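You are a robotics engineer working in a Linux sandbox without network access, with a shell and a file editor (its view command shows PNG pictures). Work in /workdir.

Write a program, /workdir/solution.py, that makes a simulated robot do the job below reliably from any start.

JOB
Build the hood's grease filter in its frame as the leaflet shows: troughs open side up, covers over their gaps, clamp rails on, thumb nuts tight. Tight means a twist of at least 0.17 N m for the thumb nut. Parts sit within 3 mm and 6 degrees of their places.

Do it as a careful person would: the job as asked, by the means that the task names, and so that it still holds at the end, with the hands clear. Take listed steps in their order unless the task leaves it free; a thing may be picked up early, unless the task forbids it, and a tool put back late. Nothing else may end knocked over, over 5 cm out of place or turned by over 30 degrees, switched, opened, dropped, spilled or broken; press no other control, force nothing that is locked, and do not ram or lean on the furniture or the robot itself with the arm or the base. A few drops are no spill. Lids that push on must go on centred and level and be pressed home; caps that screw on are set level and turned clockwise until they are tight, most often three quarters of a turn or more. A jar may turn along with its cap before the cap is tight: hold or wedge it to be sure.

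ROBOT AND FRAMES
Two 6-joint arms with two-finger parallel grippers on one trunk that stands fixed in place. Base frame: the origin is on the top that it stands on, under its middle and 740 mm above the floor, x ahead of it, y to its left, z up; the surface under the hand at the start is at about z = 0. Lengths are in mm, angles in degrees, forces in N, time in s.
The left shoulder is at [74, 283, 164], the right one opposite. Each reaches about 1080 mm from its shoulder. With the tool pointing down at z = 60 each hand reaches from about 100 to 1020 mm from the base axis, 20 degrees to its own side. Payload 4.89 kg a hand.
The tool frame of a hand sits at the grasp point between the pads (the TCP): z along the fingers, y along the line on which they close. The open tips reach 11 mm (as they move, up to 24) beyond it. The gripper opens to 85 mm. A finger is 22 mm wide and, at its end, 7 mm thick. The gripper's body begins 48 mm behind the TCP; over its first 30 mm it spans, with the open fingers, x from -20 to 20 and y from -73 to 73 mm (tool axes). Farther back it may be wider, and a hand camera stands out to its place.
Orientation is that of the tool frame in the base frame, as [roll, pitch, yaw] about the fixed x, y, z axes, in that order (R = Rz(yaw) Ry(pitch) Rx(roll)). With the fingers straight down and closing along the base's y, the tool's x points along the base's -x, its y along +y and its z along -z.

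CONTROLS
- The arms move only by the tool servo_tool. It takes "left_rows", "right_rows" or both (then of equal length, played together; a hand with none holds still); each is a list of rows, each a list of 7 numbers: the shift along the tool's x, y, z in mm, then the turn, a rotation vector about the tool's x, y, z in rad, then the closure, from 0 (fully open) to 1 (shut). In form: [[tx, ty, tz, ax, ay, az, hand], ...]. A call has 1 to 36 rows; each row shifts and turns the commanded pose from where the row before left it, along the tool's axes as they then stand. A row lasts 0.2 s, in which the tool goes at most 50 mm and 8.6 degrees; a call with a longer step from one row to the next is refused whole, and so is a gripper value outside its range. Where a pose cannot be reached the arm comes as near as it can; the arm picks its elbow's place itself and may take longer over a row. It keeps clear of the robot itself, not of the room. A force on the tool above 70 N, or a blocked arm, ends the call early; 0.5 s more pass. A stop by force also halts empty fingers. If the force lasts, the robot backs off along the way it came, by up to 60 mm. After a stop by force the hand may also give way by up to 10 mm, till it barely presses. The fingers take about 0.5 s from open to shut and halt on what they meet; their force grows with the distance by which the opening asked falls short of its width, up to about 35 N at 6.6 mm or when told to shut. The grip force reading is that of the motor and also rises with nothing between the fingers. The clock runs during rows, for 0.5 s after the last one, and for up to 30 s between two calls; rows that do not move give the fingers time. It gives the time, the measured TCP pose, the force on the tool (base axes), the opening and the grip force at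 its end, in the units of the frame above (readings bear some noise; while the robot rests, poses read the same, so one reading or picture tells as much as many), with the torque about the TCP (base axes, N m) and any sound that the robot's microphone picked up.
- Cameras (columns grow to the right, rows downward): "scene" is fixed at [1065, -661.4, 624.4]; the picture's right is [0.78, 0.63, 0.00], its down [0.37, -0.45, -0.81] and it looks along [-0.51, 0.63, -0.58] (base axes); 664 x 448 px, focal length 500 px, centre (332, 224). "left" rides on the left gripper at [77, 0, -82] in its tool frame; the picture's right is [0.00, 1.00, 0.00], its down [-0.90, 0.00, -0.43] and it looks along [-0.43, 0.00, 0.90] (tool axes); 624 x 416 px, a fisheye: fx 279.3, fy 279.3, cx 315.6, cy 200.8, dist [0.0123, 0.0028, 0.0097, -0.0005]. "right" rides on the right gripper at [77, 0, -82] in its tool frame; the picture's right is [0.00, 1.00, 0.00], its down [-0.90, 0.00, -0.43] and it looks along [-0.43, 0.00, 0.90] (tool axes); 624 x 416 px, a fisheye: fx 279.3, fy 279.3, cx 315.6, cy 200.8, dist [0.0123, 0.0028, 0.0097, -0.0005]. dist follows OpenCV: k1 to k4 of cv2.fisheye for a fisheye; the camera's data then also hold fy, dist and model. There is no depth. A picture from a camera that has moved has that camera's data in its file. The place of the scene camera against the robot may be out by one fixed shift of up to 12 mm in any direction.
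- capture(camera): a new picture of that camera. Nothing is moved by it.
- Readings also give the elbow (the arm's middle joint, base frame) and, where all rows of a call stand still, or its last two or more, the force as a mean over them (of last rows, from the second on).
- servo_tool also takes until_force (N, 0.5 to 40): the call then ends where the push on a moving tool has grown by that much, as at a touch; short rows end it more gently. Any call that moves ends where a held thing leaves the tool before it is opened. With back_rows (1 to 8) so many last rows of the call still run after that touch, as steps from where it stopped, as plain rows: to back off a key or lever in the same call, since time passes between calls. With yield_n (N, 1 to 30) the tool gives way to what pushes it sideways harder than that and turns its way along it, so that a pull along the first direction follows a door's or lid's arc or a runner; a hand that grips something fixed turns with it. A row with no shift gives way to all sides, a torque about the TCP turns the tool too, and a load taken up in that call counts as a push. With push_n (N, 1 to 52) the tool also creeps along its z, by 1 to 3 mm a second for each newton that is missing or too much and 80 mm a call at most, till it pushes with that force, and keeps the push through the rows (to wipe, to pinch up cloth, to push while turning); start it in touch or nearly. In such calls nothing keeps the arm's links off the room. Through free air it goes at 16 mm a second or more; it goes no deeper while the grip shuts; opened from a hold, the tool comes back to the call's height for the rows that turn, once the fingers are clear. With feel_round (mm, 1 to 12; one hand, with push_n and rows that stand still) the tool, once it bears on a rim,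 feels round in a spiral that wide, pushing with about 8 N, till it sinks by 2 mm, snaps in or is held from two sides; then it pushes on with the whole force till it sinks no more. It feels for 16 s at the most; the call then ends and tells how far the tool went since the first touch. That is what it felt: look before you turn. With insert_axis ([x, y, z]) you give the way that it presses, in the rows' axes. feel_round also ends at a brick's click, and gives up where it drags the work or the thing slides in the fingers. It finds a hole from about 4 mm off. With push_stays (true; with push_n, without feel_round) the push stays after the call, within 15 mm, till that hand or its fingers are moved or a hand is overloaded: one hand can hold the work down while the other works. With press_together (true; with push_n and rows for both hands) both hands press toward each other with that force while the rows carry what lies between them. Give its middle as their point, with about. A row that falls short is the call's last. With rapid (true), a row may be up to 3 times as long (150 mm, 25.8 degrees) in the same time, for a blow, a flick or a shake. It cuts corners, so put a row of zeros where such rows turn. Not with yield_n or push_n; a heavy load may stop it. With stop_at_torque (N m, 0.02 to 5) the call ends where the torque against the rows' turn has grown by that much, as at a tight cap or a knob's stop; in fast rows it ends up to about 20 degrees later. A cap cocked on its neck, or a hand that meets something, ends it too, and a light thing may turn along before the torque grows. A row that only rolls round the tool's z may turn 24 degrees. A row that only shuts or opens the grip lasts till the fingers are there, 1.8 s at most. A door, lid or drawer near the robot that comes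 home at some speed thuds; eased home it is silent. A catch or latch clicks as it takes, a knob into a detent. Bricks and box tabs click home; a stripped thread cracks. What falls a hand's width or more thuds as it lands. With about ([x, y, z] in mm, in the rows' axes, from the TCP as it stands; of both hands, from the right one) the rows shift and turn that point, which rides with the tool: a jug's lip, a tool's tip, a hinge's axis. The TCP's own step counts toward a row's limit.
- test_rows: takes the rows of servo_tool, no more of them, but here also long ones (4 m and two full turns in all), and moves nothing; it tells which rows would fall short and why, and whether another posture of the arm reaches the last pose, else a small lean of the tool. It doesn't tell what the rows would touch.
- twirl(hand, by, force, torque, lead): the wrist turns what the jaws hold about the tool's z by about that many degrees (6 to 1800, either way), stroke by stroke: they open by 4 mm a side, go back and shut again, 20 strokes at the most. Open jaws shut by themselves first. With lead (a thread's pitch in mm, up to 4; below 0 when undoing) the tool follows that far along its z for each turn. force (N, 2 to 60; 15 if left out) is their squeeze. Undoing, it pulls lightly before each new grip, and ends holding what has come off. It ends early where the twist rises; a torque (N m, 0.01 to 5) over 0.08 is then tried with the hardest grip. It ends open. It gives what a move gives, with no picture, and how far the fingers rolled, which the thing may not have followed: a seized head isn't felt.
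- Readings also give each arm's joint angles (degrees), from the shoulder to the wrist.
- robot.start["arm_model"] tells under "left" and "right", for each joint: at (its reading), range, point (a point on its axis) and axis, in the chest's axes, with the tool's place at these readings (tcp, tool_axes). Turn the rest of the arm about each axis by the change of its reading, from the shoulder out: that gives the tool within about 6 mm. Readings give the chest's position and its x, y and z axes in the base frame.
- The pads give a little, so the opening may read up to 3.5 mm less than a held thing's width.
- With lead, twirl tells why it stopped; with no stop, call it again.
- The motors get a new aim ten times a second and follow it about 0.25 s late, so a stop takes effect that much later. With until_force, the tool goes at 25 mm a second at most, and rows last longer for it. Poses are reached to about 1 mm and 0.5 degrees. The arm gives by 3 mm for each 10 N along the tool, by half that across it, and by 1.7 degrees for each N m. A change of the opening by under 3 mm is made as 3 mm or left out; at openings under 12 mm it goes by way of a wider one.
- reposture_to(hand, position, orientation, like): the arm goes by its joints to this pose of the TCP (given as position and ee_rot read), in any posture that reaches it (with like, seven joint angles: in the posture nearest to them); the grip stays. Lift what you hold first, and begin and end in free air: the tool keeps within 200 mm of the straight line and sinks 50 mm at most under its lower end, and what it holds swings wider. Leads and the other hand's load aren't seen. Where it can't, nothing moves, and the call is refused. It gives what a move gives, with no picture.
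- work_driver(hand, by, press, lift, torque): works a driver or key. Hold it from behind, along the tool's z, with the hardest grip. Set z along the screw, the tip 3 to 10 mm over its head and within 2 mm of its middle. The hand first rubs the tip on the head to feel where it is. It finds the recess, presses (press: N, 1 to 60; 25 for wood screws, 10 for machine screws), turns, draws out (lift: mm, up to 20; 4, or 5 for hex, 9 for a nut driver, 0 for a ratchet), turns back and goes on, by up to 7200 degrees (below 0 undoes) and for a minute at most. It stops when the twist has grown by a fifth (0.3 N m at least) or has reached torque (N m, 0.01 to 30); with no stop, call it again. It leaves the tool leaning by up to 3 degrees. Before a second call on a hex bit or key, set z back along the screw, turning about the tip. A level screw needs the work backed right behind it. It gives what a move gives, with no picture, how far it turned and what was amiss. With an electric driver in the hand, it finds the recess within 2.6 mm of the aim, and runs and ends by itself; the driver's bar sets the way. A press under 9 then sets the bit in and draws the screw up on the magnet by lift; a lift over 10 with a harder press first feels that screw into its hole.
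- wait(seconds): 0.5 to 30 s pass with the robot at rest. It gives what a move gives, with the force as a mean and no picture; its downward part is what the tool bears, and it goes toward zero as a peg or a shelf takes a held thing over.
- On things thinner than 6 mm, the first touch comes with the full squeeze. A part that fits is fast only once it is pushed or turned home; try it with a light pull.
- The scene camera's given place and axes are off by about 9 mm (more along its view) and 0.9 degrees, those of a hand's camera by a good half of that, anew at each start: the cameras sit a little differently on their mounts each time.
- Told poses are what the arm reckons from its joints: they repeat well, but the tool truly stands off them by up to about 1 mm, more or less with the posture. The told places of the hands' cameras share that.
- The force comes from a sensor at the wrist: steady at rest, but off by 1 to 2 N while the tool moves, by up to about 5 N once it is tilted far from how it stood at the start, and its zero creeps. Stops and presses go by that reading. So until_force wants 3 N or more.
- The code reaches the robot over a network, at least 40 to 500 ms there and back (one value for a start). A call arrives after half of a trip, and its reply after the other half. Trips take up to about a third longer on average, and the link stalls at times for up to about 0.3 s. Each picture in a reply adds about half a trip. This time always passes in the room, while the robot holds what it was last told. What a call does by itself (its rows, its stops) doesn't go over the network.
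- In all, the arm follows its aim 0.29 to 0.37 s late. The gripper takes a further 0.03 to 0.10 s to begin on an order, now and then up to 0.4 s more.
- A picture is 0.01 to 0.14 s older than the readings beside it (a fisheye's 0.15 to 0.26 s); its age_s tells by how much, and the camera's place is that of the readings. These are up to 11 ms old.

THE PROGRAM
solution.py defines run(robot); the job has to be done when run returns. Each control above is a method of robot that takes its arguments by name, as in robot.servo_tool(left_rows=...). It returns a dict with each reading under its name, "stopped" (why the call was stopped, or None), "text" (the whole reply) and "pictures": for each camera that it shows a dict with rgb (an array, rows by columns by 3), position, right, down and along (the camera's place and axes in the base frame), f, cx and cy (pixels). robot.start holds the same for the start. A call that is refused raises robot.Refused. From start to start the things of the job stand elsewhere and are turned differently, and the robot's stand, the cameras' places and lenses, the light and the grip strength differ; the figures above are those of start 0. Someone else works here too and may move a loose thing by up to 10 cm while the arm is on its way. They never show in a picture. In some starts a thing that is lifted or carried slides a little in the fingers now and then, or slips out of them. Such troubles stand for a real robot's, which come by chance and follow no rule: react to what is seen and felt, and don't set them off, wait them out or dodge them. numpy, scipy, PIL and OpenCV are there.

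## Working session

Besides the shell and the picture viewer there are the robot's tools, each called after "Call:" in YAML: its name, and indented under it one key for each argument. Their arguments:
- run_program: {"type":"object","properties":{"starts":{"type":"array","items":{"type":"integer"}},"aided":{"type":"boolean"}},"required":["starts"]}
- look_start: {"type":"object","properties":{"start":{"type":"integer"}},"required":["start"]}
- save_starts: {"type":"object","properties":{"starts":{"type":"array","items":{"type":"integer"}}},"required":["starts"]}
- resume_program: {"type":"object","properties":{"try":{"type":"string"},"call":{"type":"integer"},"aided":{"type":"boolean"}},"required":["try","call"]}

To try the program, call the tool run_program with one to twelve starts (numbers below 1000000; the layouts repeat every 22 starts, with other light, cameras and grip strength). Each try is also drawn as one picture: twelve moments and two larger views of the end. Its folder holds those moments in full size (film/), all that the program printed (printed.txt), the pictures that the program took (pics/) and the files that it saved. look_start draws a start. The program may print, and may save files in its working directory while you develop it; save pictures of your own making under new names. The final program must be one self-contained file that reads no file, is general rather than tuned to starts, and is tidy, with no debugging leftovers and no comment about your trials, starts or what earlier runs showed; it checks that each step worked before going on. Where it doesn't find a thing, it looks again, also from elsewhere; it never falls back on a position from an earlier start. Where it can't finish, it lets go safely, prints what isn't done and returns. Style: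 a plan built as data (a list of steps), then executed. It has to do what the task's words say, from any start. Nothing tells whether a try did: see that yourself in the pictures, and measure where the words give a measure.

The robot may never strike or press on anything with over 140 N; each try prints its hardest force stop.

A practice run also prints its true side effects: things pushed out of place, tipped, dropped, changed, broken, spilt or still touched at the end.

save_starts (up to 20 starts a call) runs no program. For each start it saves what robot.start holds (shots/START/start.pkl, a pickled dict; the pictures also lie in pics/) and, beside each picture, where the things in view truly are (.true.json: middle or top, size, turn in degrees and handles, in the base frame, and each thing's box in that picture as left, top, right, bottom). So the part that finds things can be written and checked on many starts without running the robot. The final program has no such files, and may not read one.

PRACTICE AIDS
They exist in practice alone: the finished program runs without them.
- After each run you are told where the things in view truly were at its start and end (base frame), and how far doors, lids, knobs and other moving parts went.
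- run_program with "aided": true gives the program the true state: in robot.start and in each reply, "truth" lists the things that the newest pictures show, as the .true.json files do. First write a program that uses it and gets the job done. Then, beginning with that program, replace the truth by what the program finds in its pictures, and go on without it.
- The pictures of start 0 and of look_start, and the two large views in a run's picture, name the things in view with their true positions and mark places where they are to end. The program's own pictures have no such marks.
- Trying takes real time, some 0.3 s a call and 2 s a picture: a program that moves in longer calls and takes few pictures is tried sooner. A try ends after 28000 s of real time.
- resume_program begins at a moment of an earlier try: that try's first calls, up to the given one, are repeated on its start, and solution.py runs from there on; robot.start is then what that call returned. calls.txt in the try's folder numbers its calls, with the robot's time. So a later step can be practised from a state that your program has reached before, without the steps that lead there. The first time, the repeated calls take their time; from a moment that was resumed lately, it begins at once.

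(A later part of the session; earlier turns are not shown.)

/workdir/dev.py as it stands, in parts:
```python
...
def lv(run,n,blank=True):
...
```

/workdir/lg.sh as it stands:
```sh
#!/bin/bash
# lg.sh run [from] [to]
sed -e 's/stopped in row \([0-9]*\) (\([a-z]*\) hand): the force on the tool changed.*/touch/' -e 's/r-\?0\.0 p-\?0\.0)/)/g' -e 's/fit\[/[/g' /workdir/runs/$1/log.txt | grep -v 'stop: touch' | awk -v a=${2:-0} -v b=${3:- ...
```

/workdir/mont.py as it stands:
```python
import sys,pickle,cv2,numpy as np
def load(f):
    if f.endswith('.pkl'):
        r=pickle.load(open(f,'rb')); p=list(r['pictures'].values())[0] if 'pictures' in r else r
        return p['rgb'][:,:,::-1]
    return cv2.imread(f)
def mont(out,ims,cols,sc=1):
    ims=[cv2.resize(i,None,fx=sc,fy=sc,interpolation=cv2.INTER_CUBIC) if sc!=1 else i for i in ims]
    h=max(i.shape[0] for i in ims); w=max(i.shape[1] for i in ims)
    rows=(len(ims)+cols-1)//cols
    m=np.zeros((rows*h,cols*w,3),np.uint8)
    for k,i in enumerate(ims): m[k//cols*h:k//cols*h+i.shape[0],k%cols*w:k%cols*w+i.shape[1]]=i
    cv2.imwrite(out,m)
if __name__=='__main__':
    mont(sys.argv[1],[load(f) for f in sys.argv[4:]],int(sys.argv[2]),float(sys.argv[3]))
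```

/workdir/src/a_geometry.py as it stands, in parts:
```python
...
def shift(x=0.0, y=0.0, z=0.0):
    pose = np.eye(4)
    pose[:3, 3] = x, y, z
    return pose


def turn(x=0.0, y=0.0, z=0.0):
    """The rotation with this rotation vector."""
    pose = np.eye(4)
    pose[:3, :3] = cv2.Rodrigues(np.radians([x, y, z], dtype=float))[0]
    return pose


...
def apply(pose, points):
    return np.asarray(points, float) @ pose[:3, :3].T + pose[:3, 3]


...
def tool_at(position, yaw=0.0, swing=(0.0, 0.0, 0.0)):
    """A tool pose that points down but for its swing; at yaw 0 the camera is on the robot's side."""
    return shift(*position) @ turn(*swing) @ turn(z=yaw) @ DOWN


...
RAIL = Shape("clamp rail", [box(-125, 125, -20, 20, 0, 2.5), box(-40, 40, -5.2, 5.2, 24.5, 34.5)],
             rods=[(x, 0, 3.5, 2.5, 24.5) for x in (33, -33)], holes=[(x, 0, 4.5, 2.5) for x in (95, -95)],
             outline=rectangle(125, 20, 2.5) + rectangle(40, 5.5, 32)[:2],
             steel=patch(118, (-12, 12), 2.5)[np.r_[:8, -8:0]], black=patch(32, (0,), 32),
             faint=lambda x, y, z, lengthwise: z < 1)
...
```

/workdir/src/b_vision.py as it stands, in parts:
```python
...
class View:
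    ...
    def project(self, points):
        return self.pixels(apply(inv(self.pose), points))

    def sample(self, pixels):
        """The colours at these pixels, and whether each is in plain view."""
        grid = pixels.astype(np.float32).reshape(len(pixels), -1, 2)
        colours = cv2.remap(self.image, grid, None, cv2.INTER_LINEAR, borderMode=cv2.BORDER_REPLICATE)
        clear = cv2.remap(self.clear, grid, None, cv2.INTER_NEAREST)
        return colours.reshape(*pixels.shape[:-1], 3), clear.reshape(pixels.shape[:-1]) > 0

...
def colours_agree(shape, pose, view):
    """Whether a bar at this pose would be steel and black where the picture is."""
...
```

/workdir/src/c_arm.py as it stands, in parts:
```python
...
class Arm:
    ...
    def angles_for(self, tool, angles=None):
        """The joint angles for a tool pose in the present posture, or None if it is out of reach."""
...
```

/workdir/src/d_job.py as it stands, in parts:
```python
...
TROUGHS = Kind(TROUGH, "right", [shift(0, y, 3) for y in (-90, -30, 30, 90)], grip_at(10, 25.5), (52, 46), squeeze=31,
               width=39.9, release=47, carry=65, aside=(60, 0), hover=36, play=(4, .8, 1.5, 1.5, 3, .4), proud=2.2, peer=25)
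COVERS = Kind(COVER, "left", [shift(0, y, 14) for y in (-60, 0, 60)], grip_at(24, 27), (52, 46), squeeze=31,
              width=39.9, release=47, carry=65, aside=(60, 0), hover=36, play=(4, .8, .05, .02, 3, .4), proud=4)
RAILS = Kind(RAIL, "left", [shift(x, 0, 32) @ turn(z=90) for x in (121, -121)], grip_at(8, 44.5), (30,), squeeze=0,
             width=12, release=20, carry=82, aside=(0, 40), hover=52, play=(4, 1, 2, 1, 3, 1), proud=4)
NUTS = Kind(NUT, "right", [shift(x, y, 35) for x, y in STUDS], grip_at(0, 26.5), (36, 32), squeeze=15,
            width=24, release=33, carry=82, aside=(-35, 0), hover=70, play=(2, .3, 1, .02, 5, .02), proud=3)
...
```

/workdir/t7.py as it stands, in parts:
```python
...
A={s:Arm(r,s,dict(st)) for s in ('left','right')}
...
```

View /workdir/view/a.png

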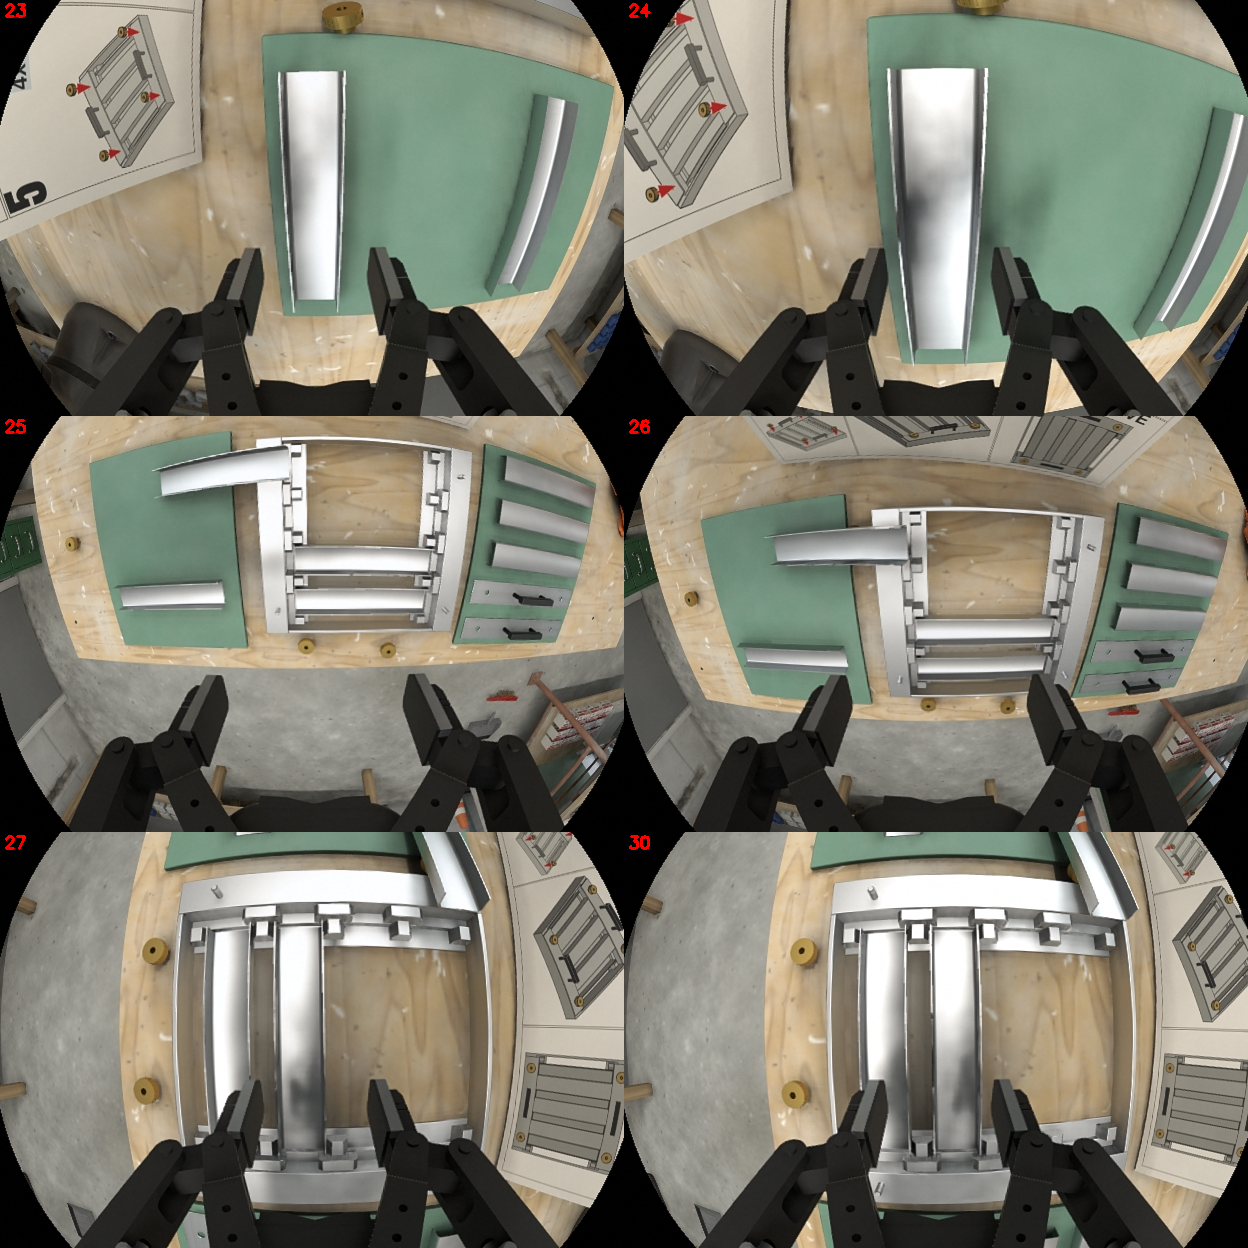

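```bash
cd /workdir && W=250 ./lg.sh 013_start131 0 24 | sed -e 's/troug(/(/g'| head -8; W=250 ./lg.sh 013_start131 205 240 | head -14; W=150 ./lg.sh 013_start125 335 730 | grep -v "stroke.*False\| step \| frame \[\| held \| stud \| scan" | head -24; python3 - <<'EOF'
from t7 import *
a=A['right']; print(a.limits)
for pitch in (30,15,0):
  for dy in (-10,0,10):
    t=tool_at((686,-289,12),-1+dy+180)@turn(y=-pitch)@shift(z=-18)
    q=a.angles_for(t); a.limits[-1]=(-200,200); q2=a.angles_for(t); a.limits[-1]=(-180,180); print(pitch,dy,q is not None,q2)
EOF
```

```text
c7 p3 t11 survey (454.2 -33.6 0.0 y86.3 ) (-1.1 -0.7 -2.5 y-0.1 r0.2 p0.1)
c7 p3 t11 DONE survey by the left hand
c9 p4 t14 leaflet (276.5 -65.3 0.0 y88.6 )
c9 p4 t14 DONE look at the leaflet
c16 p7 t30 TROUBLE the views of the frame do not agree
c22 p10 t44 survey (454.6 -33.1 0.0 y86.2 ) (-1.7 5.5 14.5 y0.4 r-0.3 p-0.3)
c22 p10 t44 DONE survey by the right hand
c24 p11 t51 scan (442.5 -345.4 8.8 y86.0 r0.4 p0.1)0.92 (507.4 -350.0 10.0 y86.0 r-0.3 p-0.1)0.88 (573.9 -354.7 9.9 y85.9 r-1.2 p-0.0)0.82 (370.0 -351.6 9.7 y73.7 r0.1 p-0.1)0.79
c206 p55 t322 frame [0.89 0.81 0.83] (-0.2 0.1 -0.0 y0.0 )
c206 p55 t322 bar [0.91 1.00 0.93] (394.1 -29.1 16.6 y86.2 ) (1.1 60.5 16.1 y-0.0 )
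c206 p55 t322 DONE cover 3
c208 p56 t325 bar [0.88 0.86 0.87] (638.7 268.5 8.3 y86.1 ) (314.0 -164.1 7.8 y-0.1 )
c208 p56 t325 TROUBLE no clamp rail lies where one was seen
c214 p59 t334 scan clamp(639.1 269.5 6.1 y86.1 )0.90
c216 p60 t336 scan clamp(639.3 268.3 6.6 y86.1 r-0.0 p0.1)0.92
c218 p61 t338 scan clamp(639.0 268.5 7.0 y86.1 r-0.0 p0.2)0.91 clamp(572.9 273.1 7.6 y86.2 r0.0 p0.2)0.90
c220 p62 t342 bar [0.81 0.81 0.81] (572.7 274.0 7.5 y86.1 ) (313.6 -98.5 7.5 y-0.2 )
c222 p63 t344 pre [0.75 0.71 0.73] (-0.5 -0.2 -0.0 y0.0 )
c227 p63 t350 grip 0.43 12.00
c230 p64 t355 held [0.70 0.59 0.65] (-0.1 0.1 0.3 y-0.0 r-0.4 p0.2)
c230 p64 t355 frame [0.82 0.85 0.85] (-0.6 -1.1 0.2 y0.0 )
c232 p65 t357 held [0.76 0.62 0.71] (0.0 -0.1 -0.5 y-0.1 r-0.1 p0.2)
c335 p80 t555 leaflet (285.2 18.2 0.0 y84.1 )
c335 p80 t555 DONE second look at the leaflet
c341 p83 t568 nut [651.05, 9.92, 16.26] 0.93 [0.73 0.85 0.82] (651.4 9.5 1.8 y-0.1 r0.9 p1.0)
c343 p84 t572 pre [0.79 0.81 0.80] (-1.7 -0.4 0.0 y0.0 )
c347 p84 t579 grip 0.39 23.20
c357 p86 t598 set -2.16 [-0.3, -0.6, -0.2] [0.08, 0.06, 0.03]
c396 p86 t684 stroke 2164.50 True [0.6, 0.7, 0.5] [-0.11, 0.09, -0.01] 23.90
c411 p87 t703 TROUBLE no thumb nut lies where one was seen
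c424 p93 t725 nut [565.28, -75.55, 37.51] 1.13 [0.69 0.75 0.73] (565.4 -76.0 36.2 y90.2 r0.8 p4.9)
c433 p93 t746 stroke 1902.35 True [1.2, 1.7, -0.7] [0.05, 0.19, -0.24] 24.80
c449 p95 t768 nut [565.29, -75.69, 46.84] 0.28 [0.74 0.62 0.65] (565.9 -72.9 36.5 y-90.0 r4.2 p17.1)
c449 p95 t768 final nut (-117.9 -95.5 36.5 y-179.4 r4.2 p17.1)
c449 p95 t768 TROUBLE the thumb nut is not down on its rail
c461 p101 t789 nut [564.92, -75.34, 38.33] 1.18 [0.45 0.42 0.43] (564.3 -75.7 57.2 y179.9 r177.6 p6.6)
c465 p103 t797 pre [0.29 0.39 0.36] (1.1 -0.4 0.0 y-0.0 )
c470 p103 t805 grip 0.46 24.50
c472 p103 t808 TROUBLE the thumb nut has left the right hand
c480 p107 t820 nut [556.99, -93.33, 38.36] 0.27 [0.85 0.78 0.80] (557.4 -92.7 36.1 y0.0 r-0.0 p-0.3)
c486 p107 t833 stroke 1967.16 True [-1.0, -0.7, -0.1] [0.08, -0.09, -0.22] 22.90
c502 p109 t853 nut [557.24, -93.06, 46.74] 0.29 [0.47 0.80 0.70] (557.2 -92.8 36.1 y179.9 r0.5 p0.6)
c502 p109 t853 final nut (-121.1 -94.8 36.1 y-86.5 )
c502 p109 t853 DONE thumb nut 1
c506 p111 t859 nut [558.71, -92.41, 39.63] 0.07 [0.85 0.80 0.81] (557.9 -91.8 36.2 y-0.3 r1.0 p-0.2)
c508 p112 t863 pre [0.91 0.67 0.74] (0.7 0.1 -0.0 y-0.0 )
[[-170.  170.]
 [ -95.  112.]
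 [   2.  164.]
 [ -66.  273.]
 [-170.  170.]
 [-175.  175.]]
30 -10 False [  -2.12   46.58   69.02   85.89   85.58 -172.29]
30 0 False [  -0.39   47.32   67.55   84.86   89.71 -179.47]
30 10 True [  1.31  47.72  66.87  84.81  93.84 173.33]
15 -10 True [  -1.32   38.     84.45  107.64   87.51 -170.64]
15 0 False [  -0.34   38.36   83.73  107.08   89.84 -179.37]
15 10 True [  0.64  38.49  83.44 107.11  92.22 171.85]
0 -10 True [  -0.27   32.     98.08  130.09   90.   -169.27]
0 0 False [  -0.28   32.03   98.14  130.18   90.01 -179.27]
0 10 True [ -0.28  32.01  98.06 130.08  90.   170.72]
```

```bash
cd /workdir && cat > t21.py <<'EOF'
from dev import *
import re
def poseof(txt):
    m=[float(x) for x in re.findall(r'-?\d+\.?\d*',txt)]
    return shift(*m[:3])@turn(z=m[3])@turn(y=m[5])@turn(x=m[4])
def events(pat,tag):
    for run in sorted(glob.glob('runs/'+pat)):
        for l in open(run+'/log.txt'):
            w=l.split()
            if len(w)>3 and w[3]==tag: yield os.path.basename(run),int(w[1][1:]),l,re.findall(r'\([^)]*\)',l)
def kind_of(v):
    nb=len(v.d['built']); return TROUGHS if nb<4 else COVERS if nb<7 else RAILS if nb<9 else NUTS
if __name__=='__main__':
  for run,n,l,ps in events('01[13]_*','bar'):
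    v=lv(run,n); k=kind_of(v); pose=poseof(ps[0])
    if float(l.split()[6][:-1])<0.55: continue
    colours, clear = v.sample(v.project(apply(pose, k.shape.steel)))
    red, green_, blue = np.log(colours[clear] + 8).T
    steel = (red - green_ > -0.13) & (red - blue < 0.27)
    h=np.median(v.sample(v.project(apply(pose, RAIL.black)))[0].max(1))
    if k is RAILS or steel.mean()<0.9 or not colours_agree(k.shape,pose,v): print(run,n,k.shape.name,'%.2f'%steel.mean(),np.median(red-green_).round(2),np.median(red-blue).round(2),int(h),int(np.median(colours.max(1))),colours_agree(k.shape,pose,v))
EOF
python3 t21.py
```

```text
011_start88 64 clamp rail 1.00 -0.0 -0.0 50 200 True
011_start88 68 clamp rail 1.00 -0.0 -0.0 54 221 True
011_start88 69 clamp rail 1.00 0.0 0.0 42 189 True
011_start88 73 clamp rail 1.00 0.0 0.0 53 205 True
011_start94 62 cover 0.82 -0.0 0.03 103 108 True
013_start115 51 clamp rail 1.00 -0.03 -0.01 40 170 True
013_start115 55 clamp rail 1.00 -0.02 -0.01 48 191 True
013_start115 56 clamp rail 1.00 -0.03 -0.01 48 183 True
013_start115 60 clamp rail 1.00 -0.02 -0.01 57 199 True
013_start118 49 clamp rail 1.00 -0.0 0.02 82 218 True
013_start118 53 clamp rail 1.00 -0.0 0.02 50 205 True
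013_start118 54 clamp rail 1.00 0.0 0.02 53 199 True
013_start118 58 clamp rail 1.00 0.0 0.03 68 229 True
013_start125 69 clamp rail 1.00 0.02 0.04 65 244 True
013_start125 73 clamp rail 1.00 0.02 0.04 68 233 True
013_start125 75 clamp rail 1.00 0.04 0.07 53 180 True
013_start125 79 clamp rail 1.00 0.01 0.03 88 253 True
013_start131 56 clamp rail 1.00 -0.0 -0.0 136 254 False
013_start131 62 clamp rail 1.00 -0.03 -0.06 41 196 True
013_start131 66 clamp rail 1.00 -0.02 -0.05 64 222 True
013_start131 70 clamp rail 1.00 -0.04 -0.08 78 237 True
013_start131 76 clamp rail 1.00 -0.02 -0.03 62 228 True
013_start131 80 clamp rail 1.00 -0.02 -0.04 74 245 True
```

```bash
cd /workdir && wc -l src/* && cat mk.sh && cat src/a_geometry.py
```

```text
  263 src/a_geometry.py
  370 src/b_vision.py
  229 src/c_arm.py
  607 src/d_job.py
   71 src/dev_tail.txt
 1540 total
#!/bin/bash
# mk.sh [extra.py ...] : development build
cd /workdir; cat src/[a-z]_*.py src/dev_tail.txt "$@" > solution.py; python3 -m py_compile solution.py && wc -l solution.py
"""Builds the hood's grease filter: four troughs, three covers, two clamp rails, four thumb nuts.

Things are found by fitting edge models to the hand cameras' pictures.
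Poses are 4 x 4 matrices in the base frame; lengths are in mm and angles in degrees.
"""
import copy
from dataclasses import dataclass
from functools import cached_property

import cv2
import numpy as np
from numpy.linalg import inv, norm
from scipy.optimize import least_squares
from scipy.spatial import ConvexHull
from scipy.spatial.transform import Rotation


# ---------------------------------------------------------------- poses

def shift(x=0.0, y=0.0, z=0.0):
    pose = np.eye(4)
    pose[:3, 3] = x, y, z
    return pose


def turn(x=0.0, y=0.0, z=0.0):
    """The rotation with this rotation vector."""
    pose = np.eye(4)
    pose[:3, :3] = cv2.Rodrigues(np.radians([x, y, z], dtype=float))[0]
    return pose


def nudge(six):
    return shift(*six[:3]) @ turn(*six[3:6])


def apply(pose, points):
    return np.asarray(points, float) @ pose[:3, :3].T + pose[:3, 3]


def rotation_vector(pose):
    return Rotation.from_matrix(pose[:3, :3]).as_rotvec(degrees=True)


def heading(vector):
    return np.degrees(np.arctan2(vector[1], vector[0]))


def tilt(pose):
    return np.degrees(np.arccos(np.clip(pose[2, 2], -1, 1)))


def levelled(pose):
    return shift(*pose[:3, 3]) @ turn(z=heading(pose[:3, 0]))


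def gap(a, b):
    return norm(a[:3, 3] - b[:3, 3])


def wrapped(angle):
    return (angle + 180) % 360 - 180


DOWN = turn(y=180)


def tool_at(position, yaw=0.0, swing=(0.0, 0.0, 0.0)):
    """A tool pose that points down but for its swing; at yaw 0 the camera is on the robot's side."""
    return shift(*position) @ turn(*swing) @ turn(z=yaw) @ DOWN


def yaw_and_swing(tool):
    axis = np.cross([0, 0, -1], tool[:3, 2])
    swing = axis * (180 - tilt(tool)) / (norm(axis) + 1e-9)
    return heading((turn(*-swing) @ tool @ DOWN)[:3, 0]), swing


# ---------------------------------------------------------------- models of the things

def prism(profile, x0, x1):
    return np.array([[x, y, z] for x in (x0, x1) for y, z in profile], float)


def box(x0, x1, y0, y1, z0, z1):
    return prism([(y0, z0), (y1, z0), (y1, z1), (y0, z1)], x0, x1)


def ring(x, y, radius, z, count):
    """Points on a level circle, and its tangents there."""
    angle = np.arange(count) * 2 * np.pi / count
    out = np.c_[np.cos(angle), np.sin(angle), np.zeros(count)]
    return out * radius + [x, y, z], np.cross([0, 0, 1], out)


def halfway(corners):
    """The corners of a solid and the points halfway between any two of them."""
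    return (corners[:, None] + corners[None]).reshape(-1, 3) / 2


def line(a, b, spacing):
    """Points along a straight edge, and its tangents there."""
    a, b = np.asarray(a, float), np.asarray(b, float)
    count = max(1, round(norm(b - a) / spacing))
    return a + np.outer((np.arange(count) + 0.5) / count, b - a), np.tile((b - a) / norm(b - a), (count, 1))


def rectangle(half_x, half_y, z, end_z=None):
    end_z = z if end_z is None else end_z
    return ([((-half_x, s * half_y), (half_x, s * half_y), z) for s in (1, -1)]
            + [((s * half_x, -half_y), (s * half_x, half_y), end_z) for s in (1, -1)])


class Shape:
    """A union of prisms and upright rods (x, y, radius, bottom, top), with holes (x, y, radius, height).

    outline holds the sides by which it is searched from above, steel and black some points of these
    colours; faint picks the edges that hardly show, and blur is the doubt in per cent about how wide
    it looks.
    """

    def __init__(self, name, prisms=(), rods=(), holes=(), outline=(), steel=(), black=(), faint=None,
                 blur=0.01, spacing=4.0):
        self.name, self.rods, self.outline = name, rods, outline
        self.steel, self.black, self.blur = steel, black, blur
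        solids = list(prisms) + [np.vstack([ring(x, y, r, z, 12)[0] for z in ends]) for x, y, r, *ends in rods]
        self.corners = np.vstack(solids)
        self.middle = (self.corners.min(0) + self.corners.max(0)) / 2
        self.solids = [np.unique(ConvexHull(solid).equations.round(5), axis=0) for solid in solids]
        edges = []
        for corners in prisms:
            n = len(corners) // 2
            for i in range(n):
                j = (i + 1) % n
                edges += [line(corners[i], corners[j], spacing / 2), line(corners[n + i], corners[n + j], spacing / 2),
                          line(corners[i], corners[n + i], spacing)]
        edges = [self._creases(*edge) for edge in edges]
        edges += [ring(x, y, r, z, max(12, round(3 * r))) for x, y, r, *ends in rods for z in ends]
        edges += [ring(x, y, r, z, 16) for x, y, r, z in holes]
        self.points, self.tangents = (np.vstack(part) for part in zip(*edges))
        if faint:
            keep = ~faint(*self.points.T, self.tangents[:, 0] != 0)
            self.points, self.tangents = self.points[keep], self.tangents[keep]

    def _creases(self, points, tangents):
        """Drops the points of an edge that lie inside the union or on one of its flat faces."""
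        a = np.cross(tangents[0], [0, 0, 1] if abs(tangents[0, 2]) < 0.9 else [1, 0, 0])
        a /= norm(a)
        b = np.cross(tangents[0], a)
        inside = sum(self.distance(points + 0.4 * (a * np.cos(t) + b * np.sin(t))) < 0
                     for t in np.radians(np.arange(22.5, 360, 45)))
        keep = (inside != 4) & (inside != 8)
        return points[keep], tangents[keep]

    def holding(self, shape, pose):
        """This shape with another lying in it, which hides some of its edges; a rail shows its own instead."""
        loaded = copy.copy(self)
        loaded.solids = self.solids + [faces @ inv(pose) for faces in shape.solids]
        if shape is RAIL:
            loaded.points = np.vstack([self.points, apply(pose, shape.points)])
            loaded.tangents = np.vstack([self.tangents, shape.tangents @ pose[:3, :3].T])
        return loaded

    def distance(self, points):
        """About how far the points are outside (below 0: inside)."""
        return np.min([(points @ faces[:, :3].T + faces[:, 3]).max(1) for faces in self.solids], axis=0)

    def hides(self, points, eye):
        hidden = np.zeros(len(points), bool)
        for faces in self.solids:
            start = points @ faces[:, :3].T + faces[:, 3] + 0.15
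            rate = (faces[:, :3] @ eye + faces[:, 3] + 0.15) - start
            with np.errstate(divide="ignore", invalid="ignore"):
                cross = -start / rate
            hidden |= np.where(rate < 0, cross, 0).max(1).clip(0) < np.where(rate >= 0, cross, 1).min(1).clip(None, 1)
        return hidden

    def edges(self, eye):
        """Points and tangents of the edges, with the flanks of the rods as the eye sees them."""
        edges = [(self.points, self.tangents)]
        for x, y, radius, bottom, top in self.rods:
            away = np.hypot(eye[0] - x, eye[1] - y)
            if away > 2 * radius:
                for side in (1, -1):
                    angle = np.arctan2(eye[1] - y, eye[0] - x) + side * np.arccos(radius / away)
                    at = x + radius * np.cos(angle), y + radius * np.sin(angle)
                    edges.append(line((*at, bottom), (*at, top), 2.0))
        return (np.vstack(part) for part in zip(*edges))


def frame_prisms():
    def wedge(y, half, top_half, bottom, knee, top):
        return [(y - half, bottom), (y + half, bottom), (y + half, knee),
                (y + top_half, top), (y - top_half, top), (y - half, knee)]

    half = [box(109.3, 140.7, -133.6, 133.6, 0, 32), box(-109.3, 109.3, 129.4, 133.6, 0, 32),
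            box(80.4, 99.5, -129.4, 129.4, 0, 3), box(99.5, 109.3, -129.4, 129.4, 0, 10)]
    half += [prism(wedge(y, 9, 5, 3, 12, 19.7), 86.2, 99.5) for y in (-120, -60, 0, 60, 120)]
    half += [prism(wedge(y, 16, 12.7, 10, 25, 29), 99.5, 109.3) for y in (-60, 0, 60)]
    return half + [corners * [-1, -1, 1] for corners in half]


def patch(half_x, ys, z):
    return np.array([[x, y, z] for x in np.linspace(-half_x, half_x, 15) for y in ys])


BOARD = 8.0  # the height of the boards that the parts lie on
STUDS = [(x, y) for x in (121, -121) for y in (95, -95)]
FRAME = Shape("frame", frame_prisms(), rods=[(x, y, 3, 32, 48) for x, y in STUDS], spacing=6.0,
              outline=rectangle(140.7, 133, 32) + rectangle(109.3, 133, 32)[2:])
TROUGH = Shape("trough", [prism([(20.3 * s, 0), (20.3 * s, 18), (18.9 * s, 18), (17 * s, 0.8), (17 * s, 0)], -98.3, 98.3)
                          for s in (1, -1)] + [box(-98.3, 98.3, -17, 17, 0, 0.8)],
               outline=rectangle(98, 19.5, 18, 0.8), steel=patch(88, (-6, 0, 6), 0.8), blur=1.0,
               faint=lambda x, y, z, lengthwise: (z < 0.4) | (~lengthwise & (z > 1)))
COVER = Shape("cover", [prism([(-20, 0), (20, 0), (17.8, 18), (-17.8, 18)], -108.3, 108.3)],
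              outline=rectangle(108, 18.5, 18), steel=patch(100, (-12, 0, 12), 18), blur=3.0,
              faint=lambda x, y, z, lengthwise: z < 17.9)
RAIL = Shape("clamp rail", [box(-125, 125, -20, 20, 0, 2.5), box(-40, 40, -5.2, 5.2, 24.5, 34.5)],
             rods=[(x, 0, 3.5, 2.5, 24.5) for x in (33, -33)], holes=[(x, 0, 4.5, 2.5) for x in (95, -95)],
             outline=rectangle(125, 20, 2.5) + rectangle(40, 5.5, 32)[:2],
             steel=patch(118, (-12, 12), 2.5)[np.r_[:8, -8:0]], black=patch(32, (0,), 32),
             faint=lambda x, y, z, lengthwise: z < 1)
NUT = Shape("thumb nut", rods=[(0, 0, 7, 0, 6), (0, 0, 12.5, 6, 15)], holes=[(0, 0, 3.8, 0), (0, 0, 3.1, 15)])
WHEEL = 10.5  # the middle of a nut's wheel above the end of its boss
STUD = Shape("stud", rods=[(0, 0, 3, 38, 48)], faint=lambda x, y, z, lengthwise: z < 40)
LEAFLET = Shape("leaflet", [prism([(0, 0), (153, 265), (154, 264.5), (1, -0.5)], -210, 210)], spacing=12.0)


@dataclass(eq=False)
class Thing:
    shape: Shape
    pose: np.ndarray
    sure: float = 1.0

    @property
    def middle(self):
        return apply(self.pose, self.shape.middle)

    @property
    def corners(self):
        return apply(self.pose, self.shape.corners)

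    def distance(self, points):
        return self.shape.distance(apply(inv(self.pose), points))


def overlap(a, b):
    """Whether the middle of either thing lies over the other, seen from above."""
    return any((abs(apply(inv(levelled(one.pose)), other.middle))[:2] < one.shape.corners.max(0)[:2] - 2).all()
               for one, other in ((a, b), (b, a)))


def fingertip(width):
    """How far the fingers reach beyond the TCP at this opening."""
    return np.interp(width, [13, 26, 43, 60, 85], [24, 23.7, 22, 18.9, 10.9])


def hand_boxes(width):
    """Boxes round the fingers and the gripper's body, in the tool frame."""
    tip, inner = fingertip(width), width / 2
    finger = [box(-11, 11, inner, inner + 7.5, tip - 42, tip), box(-8, 8, inner + 1, inner + 14, tip - 45, tip - 18),
              box(-14, 14, inner + 2, inner + 24, -70, tip - 44), box(-14, 14, inner + 10, 73, -70, tip - 62)]
    return finger + [corners * [1, -1, 1] for corners in finger] + [box(-20, 20, -73, 73, -80, -62)]
```

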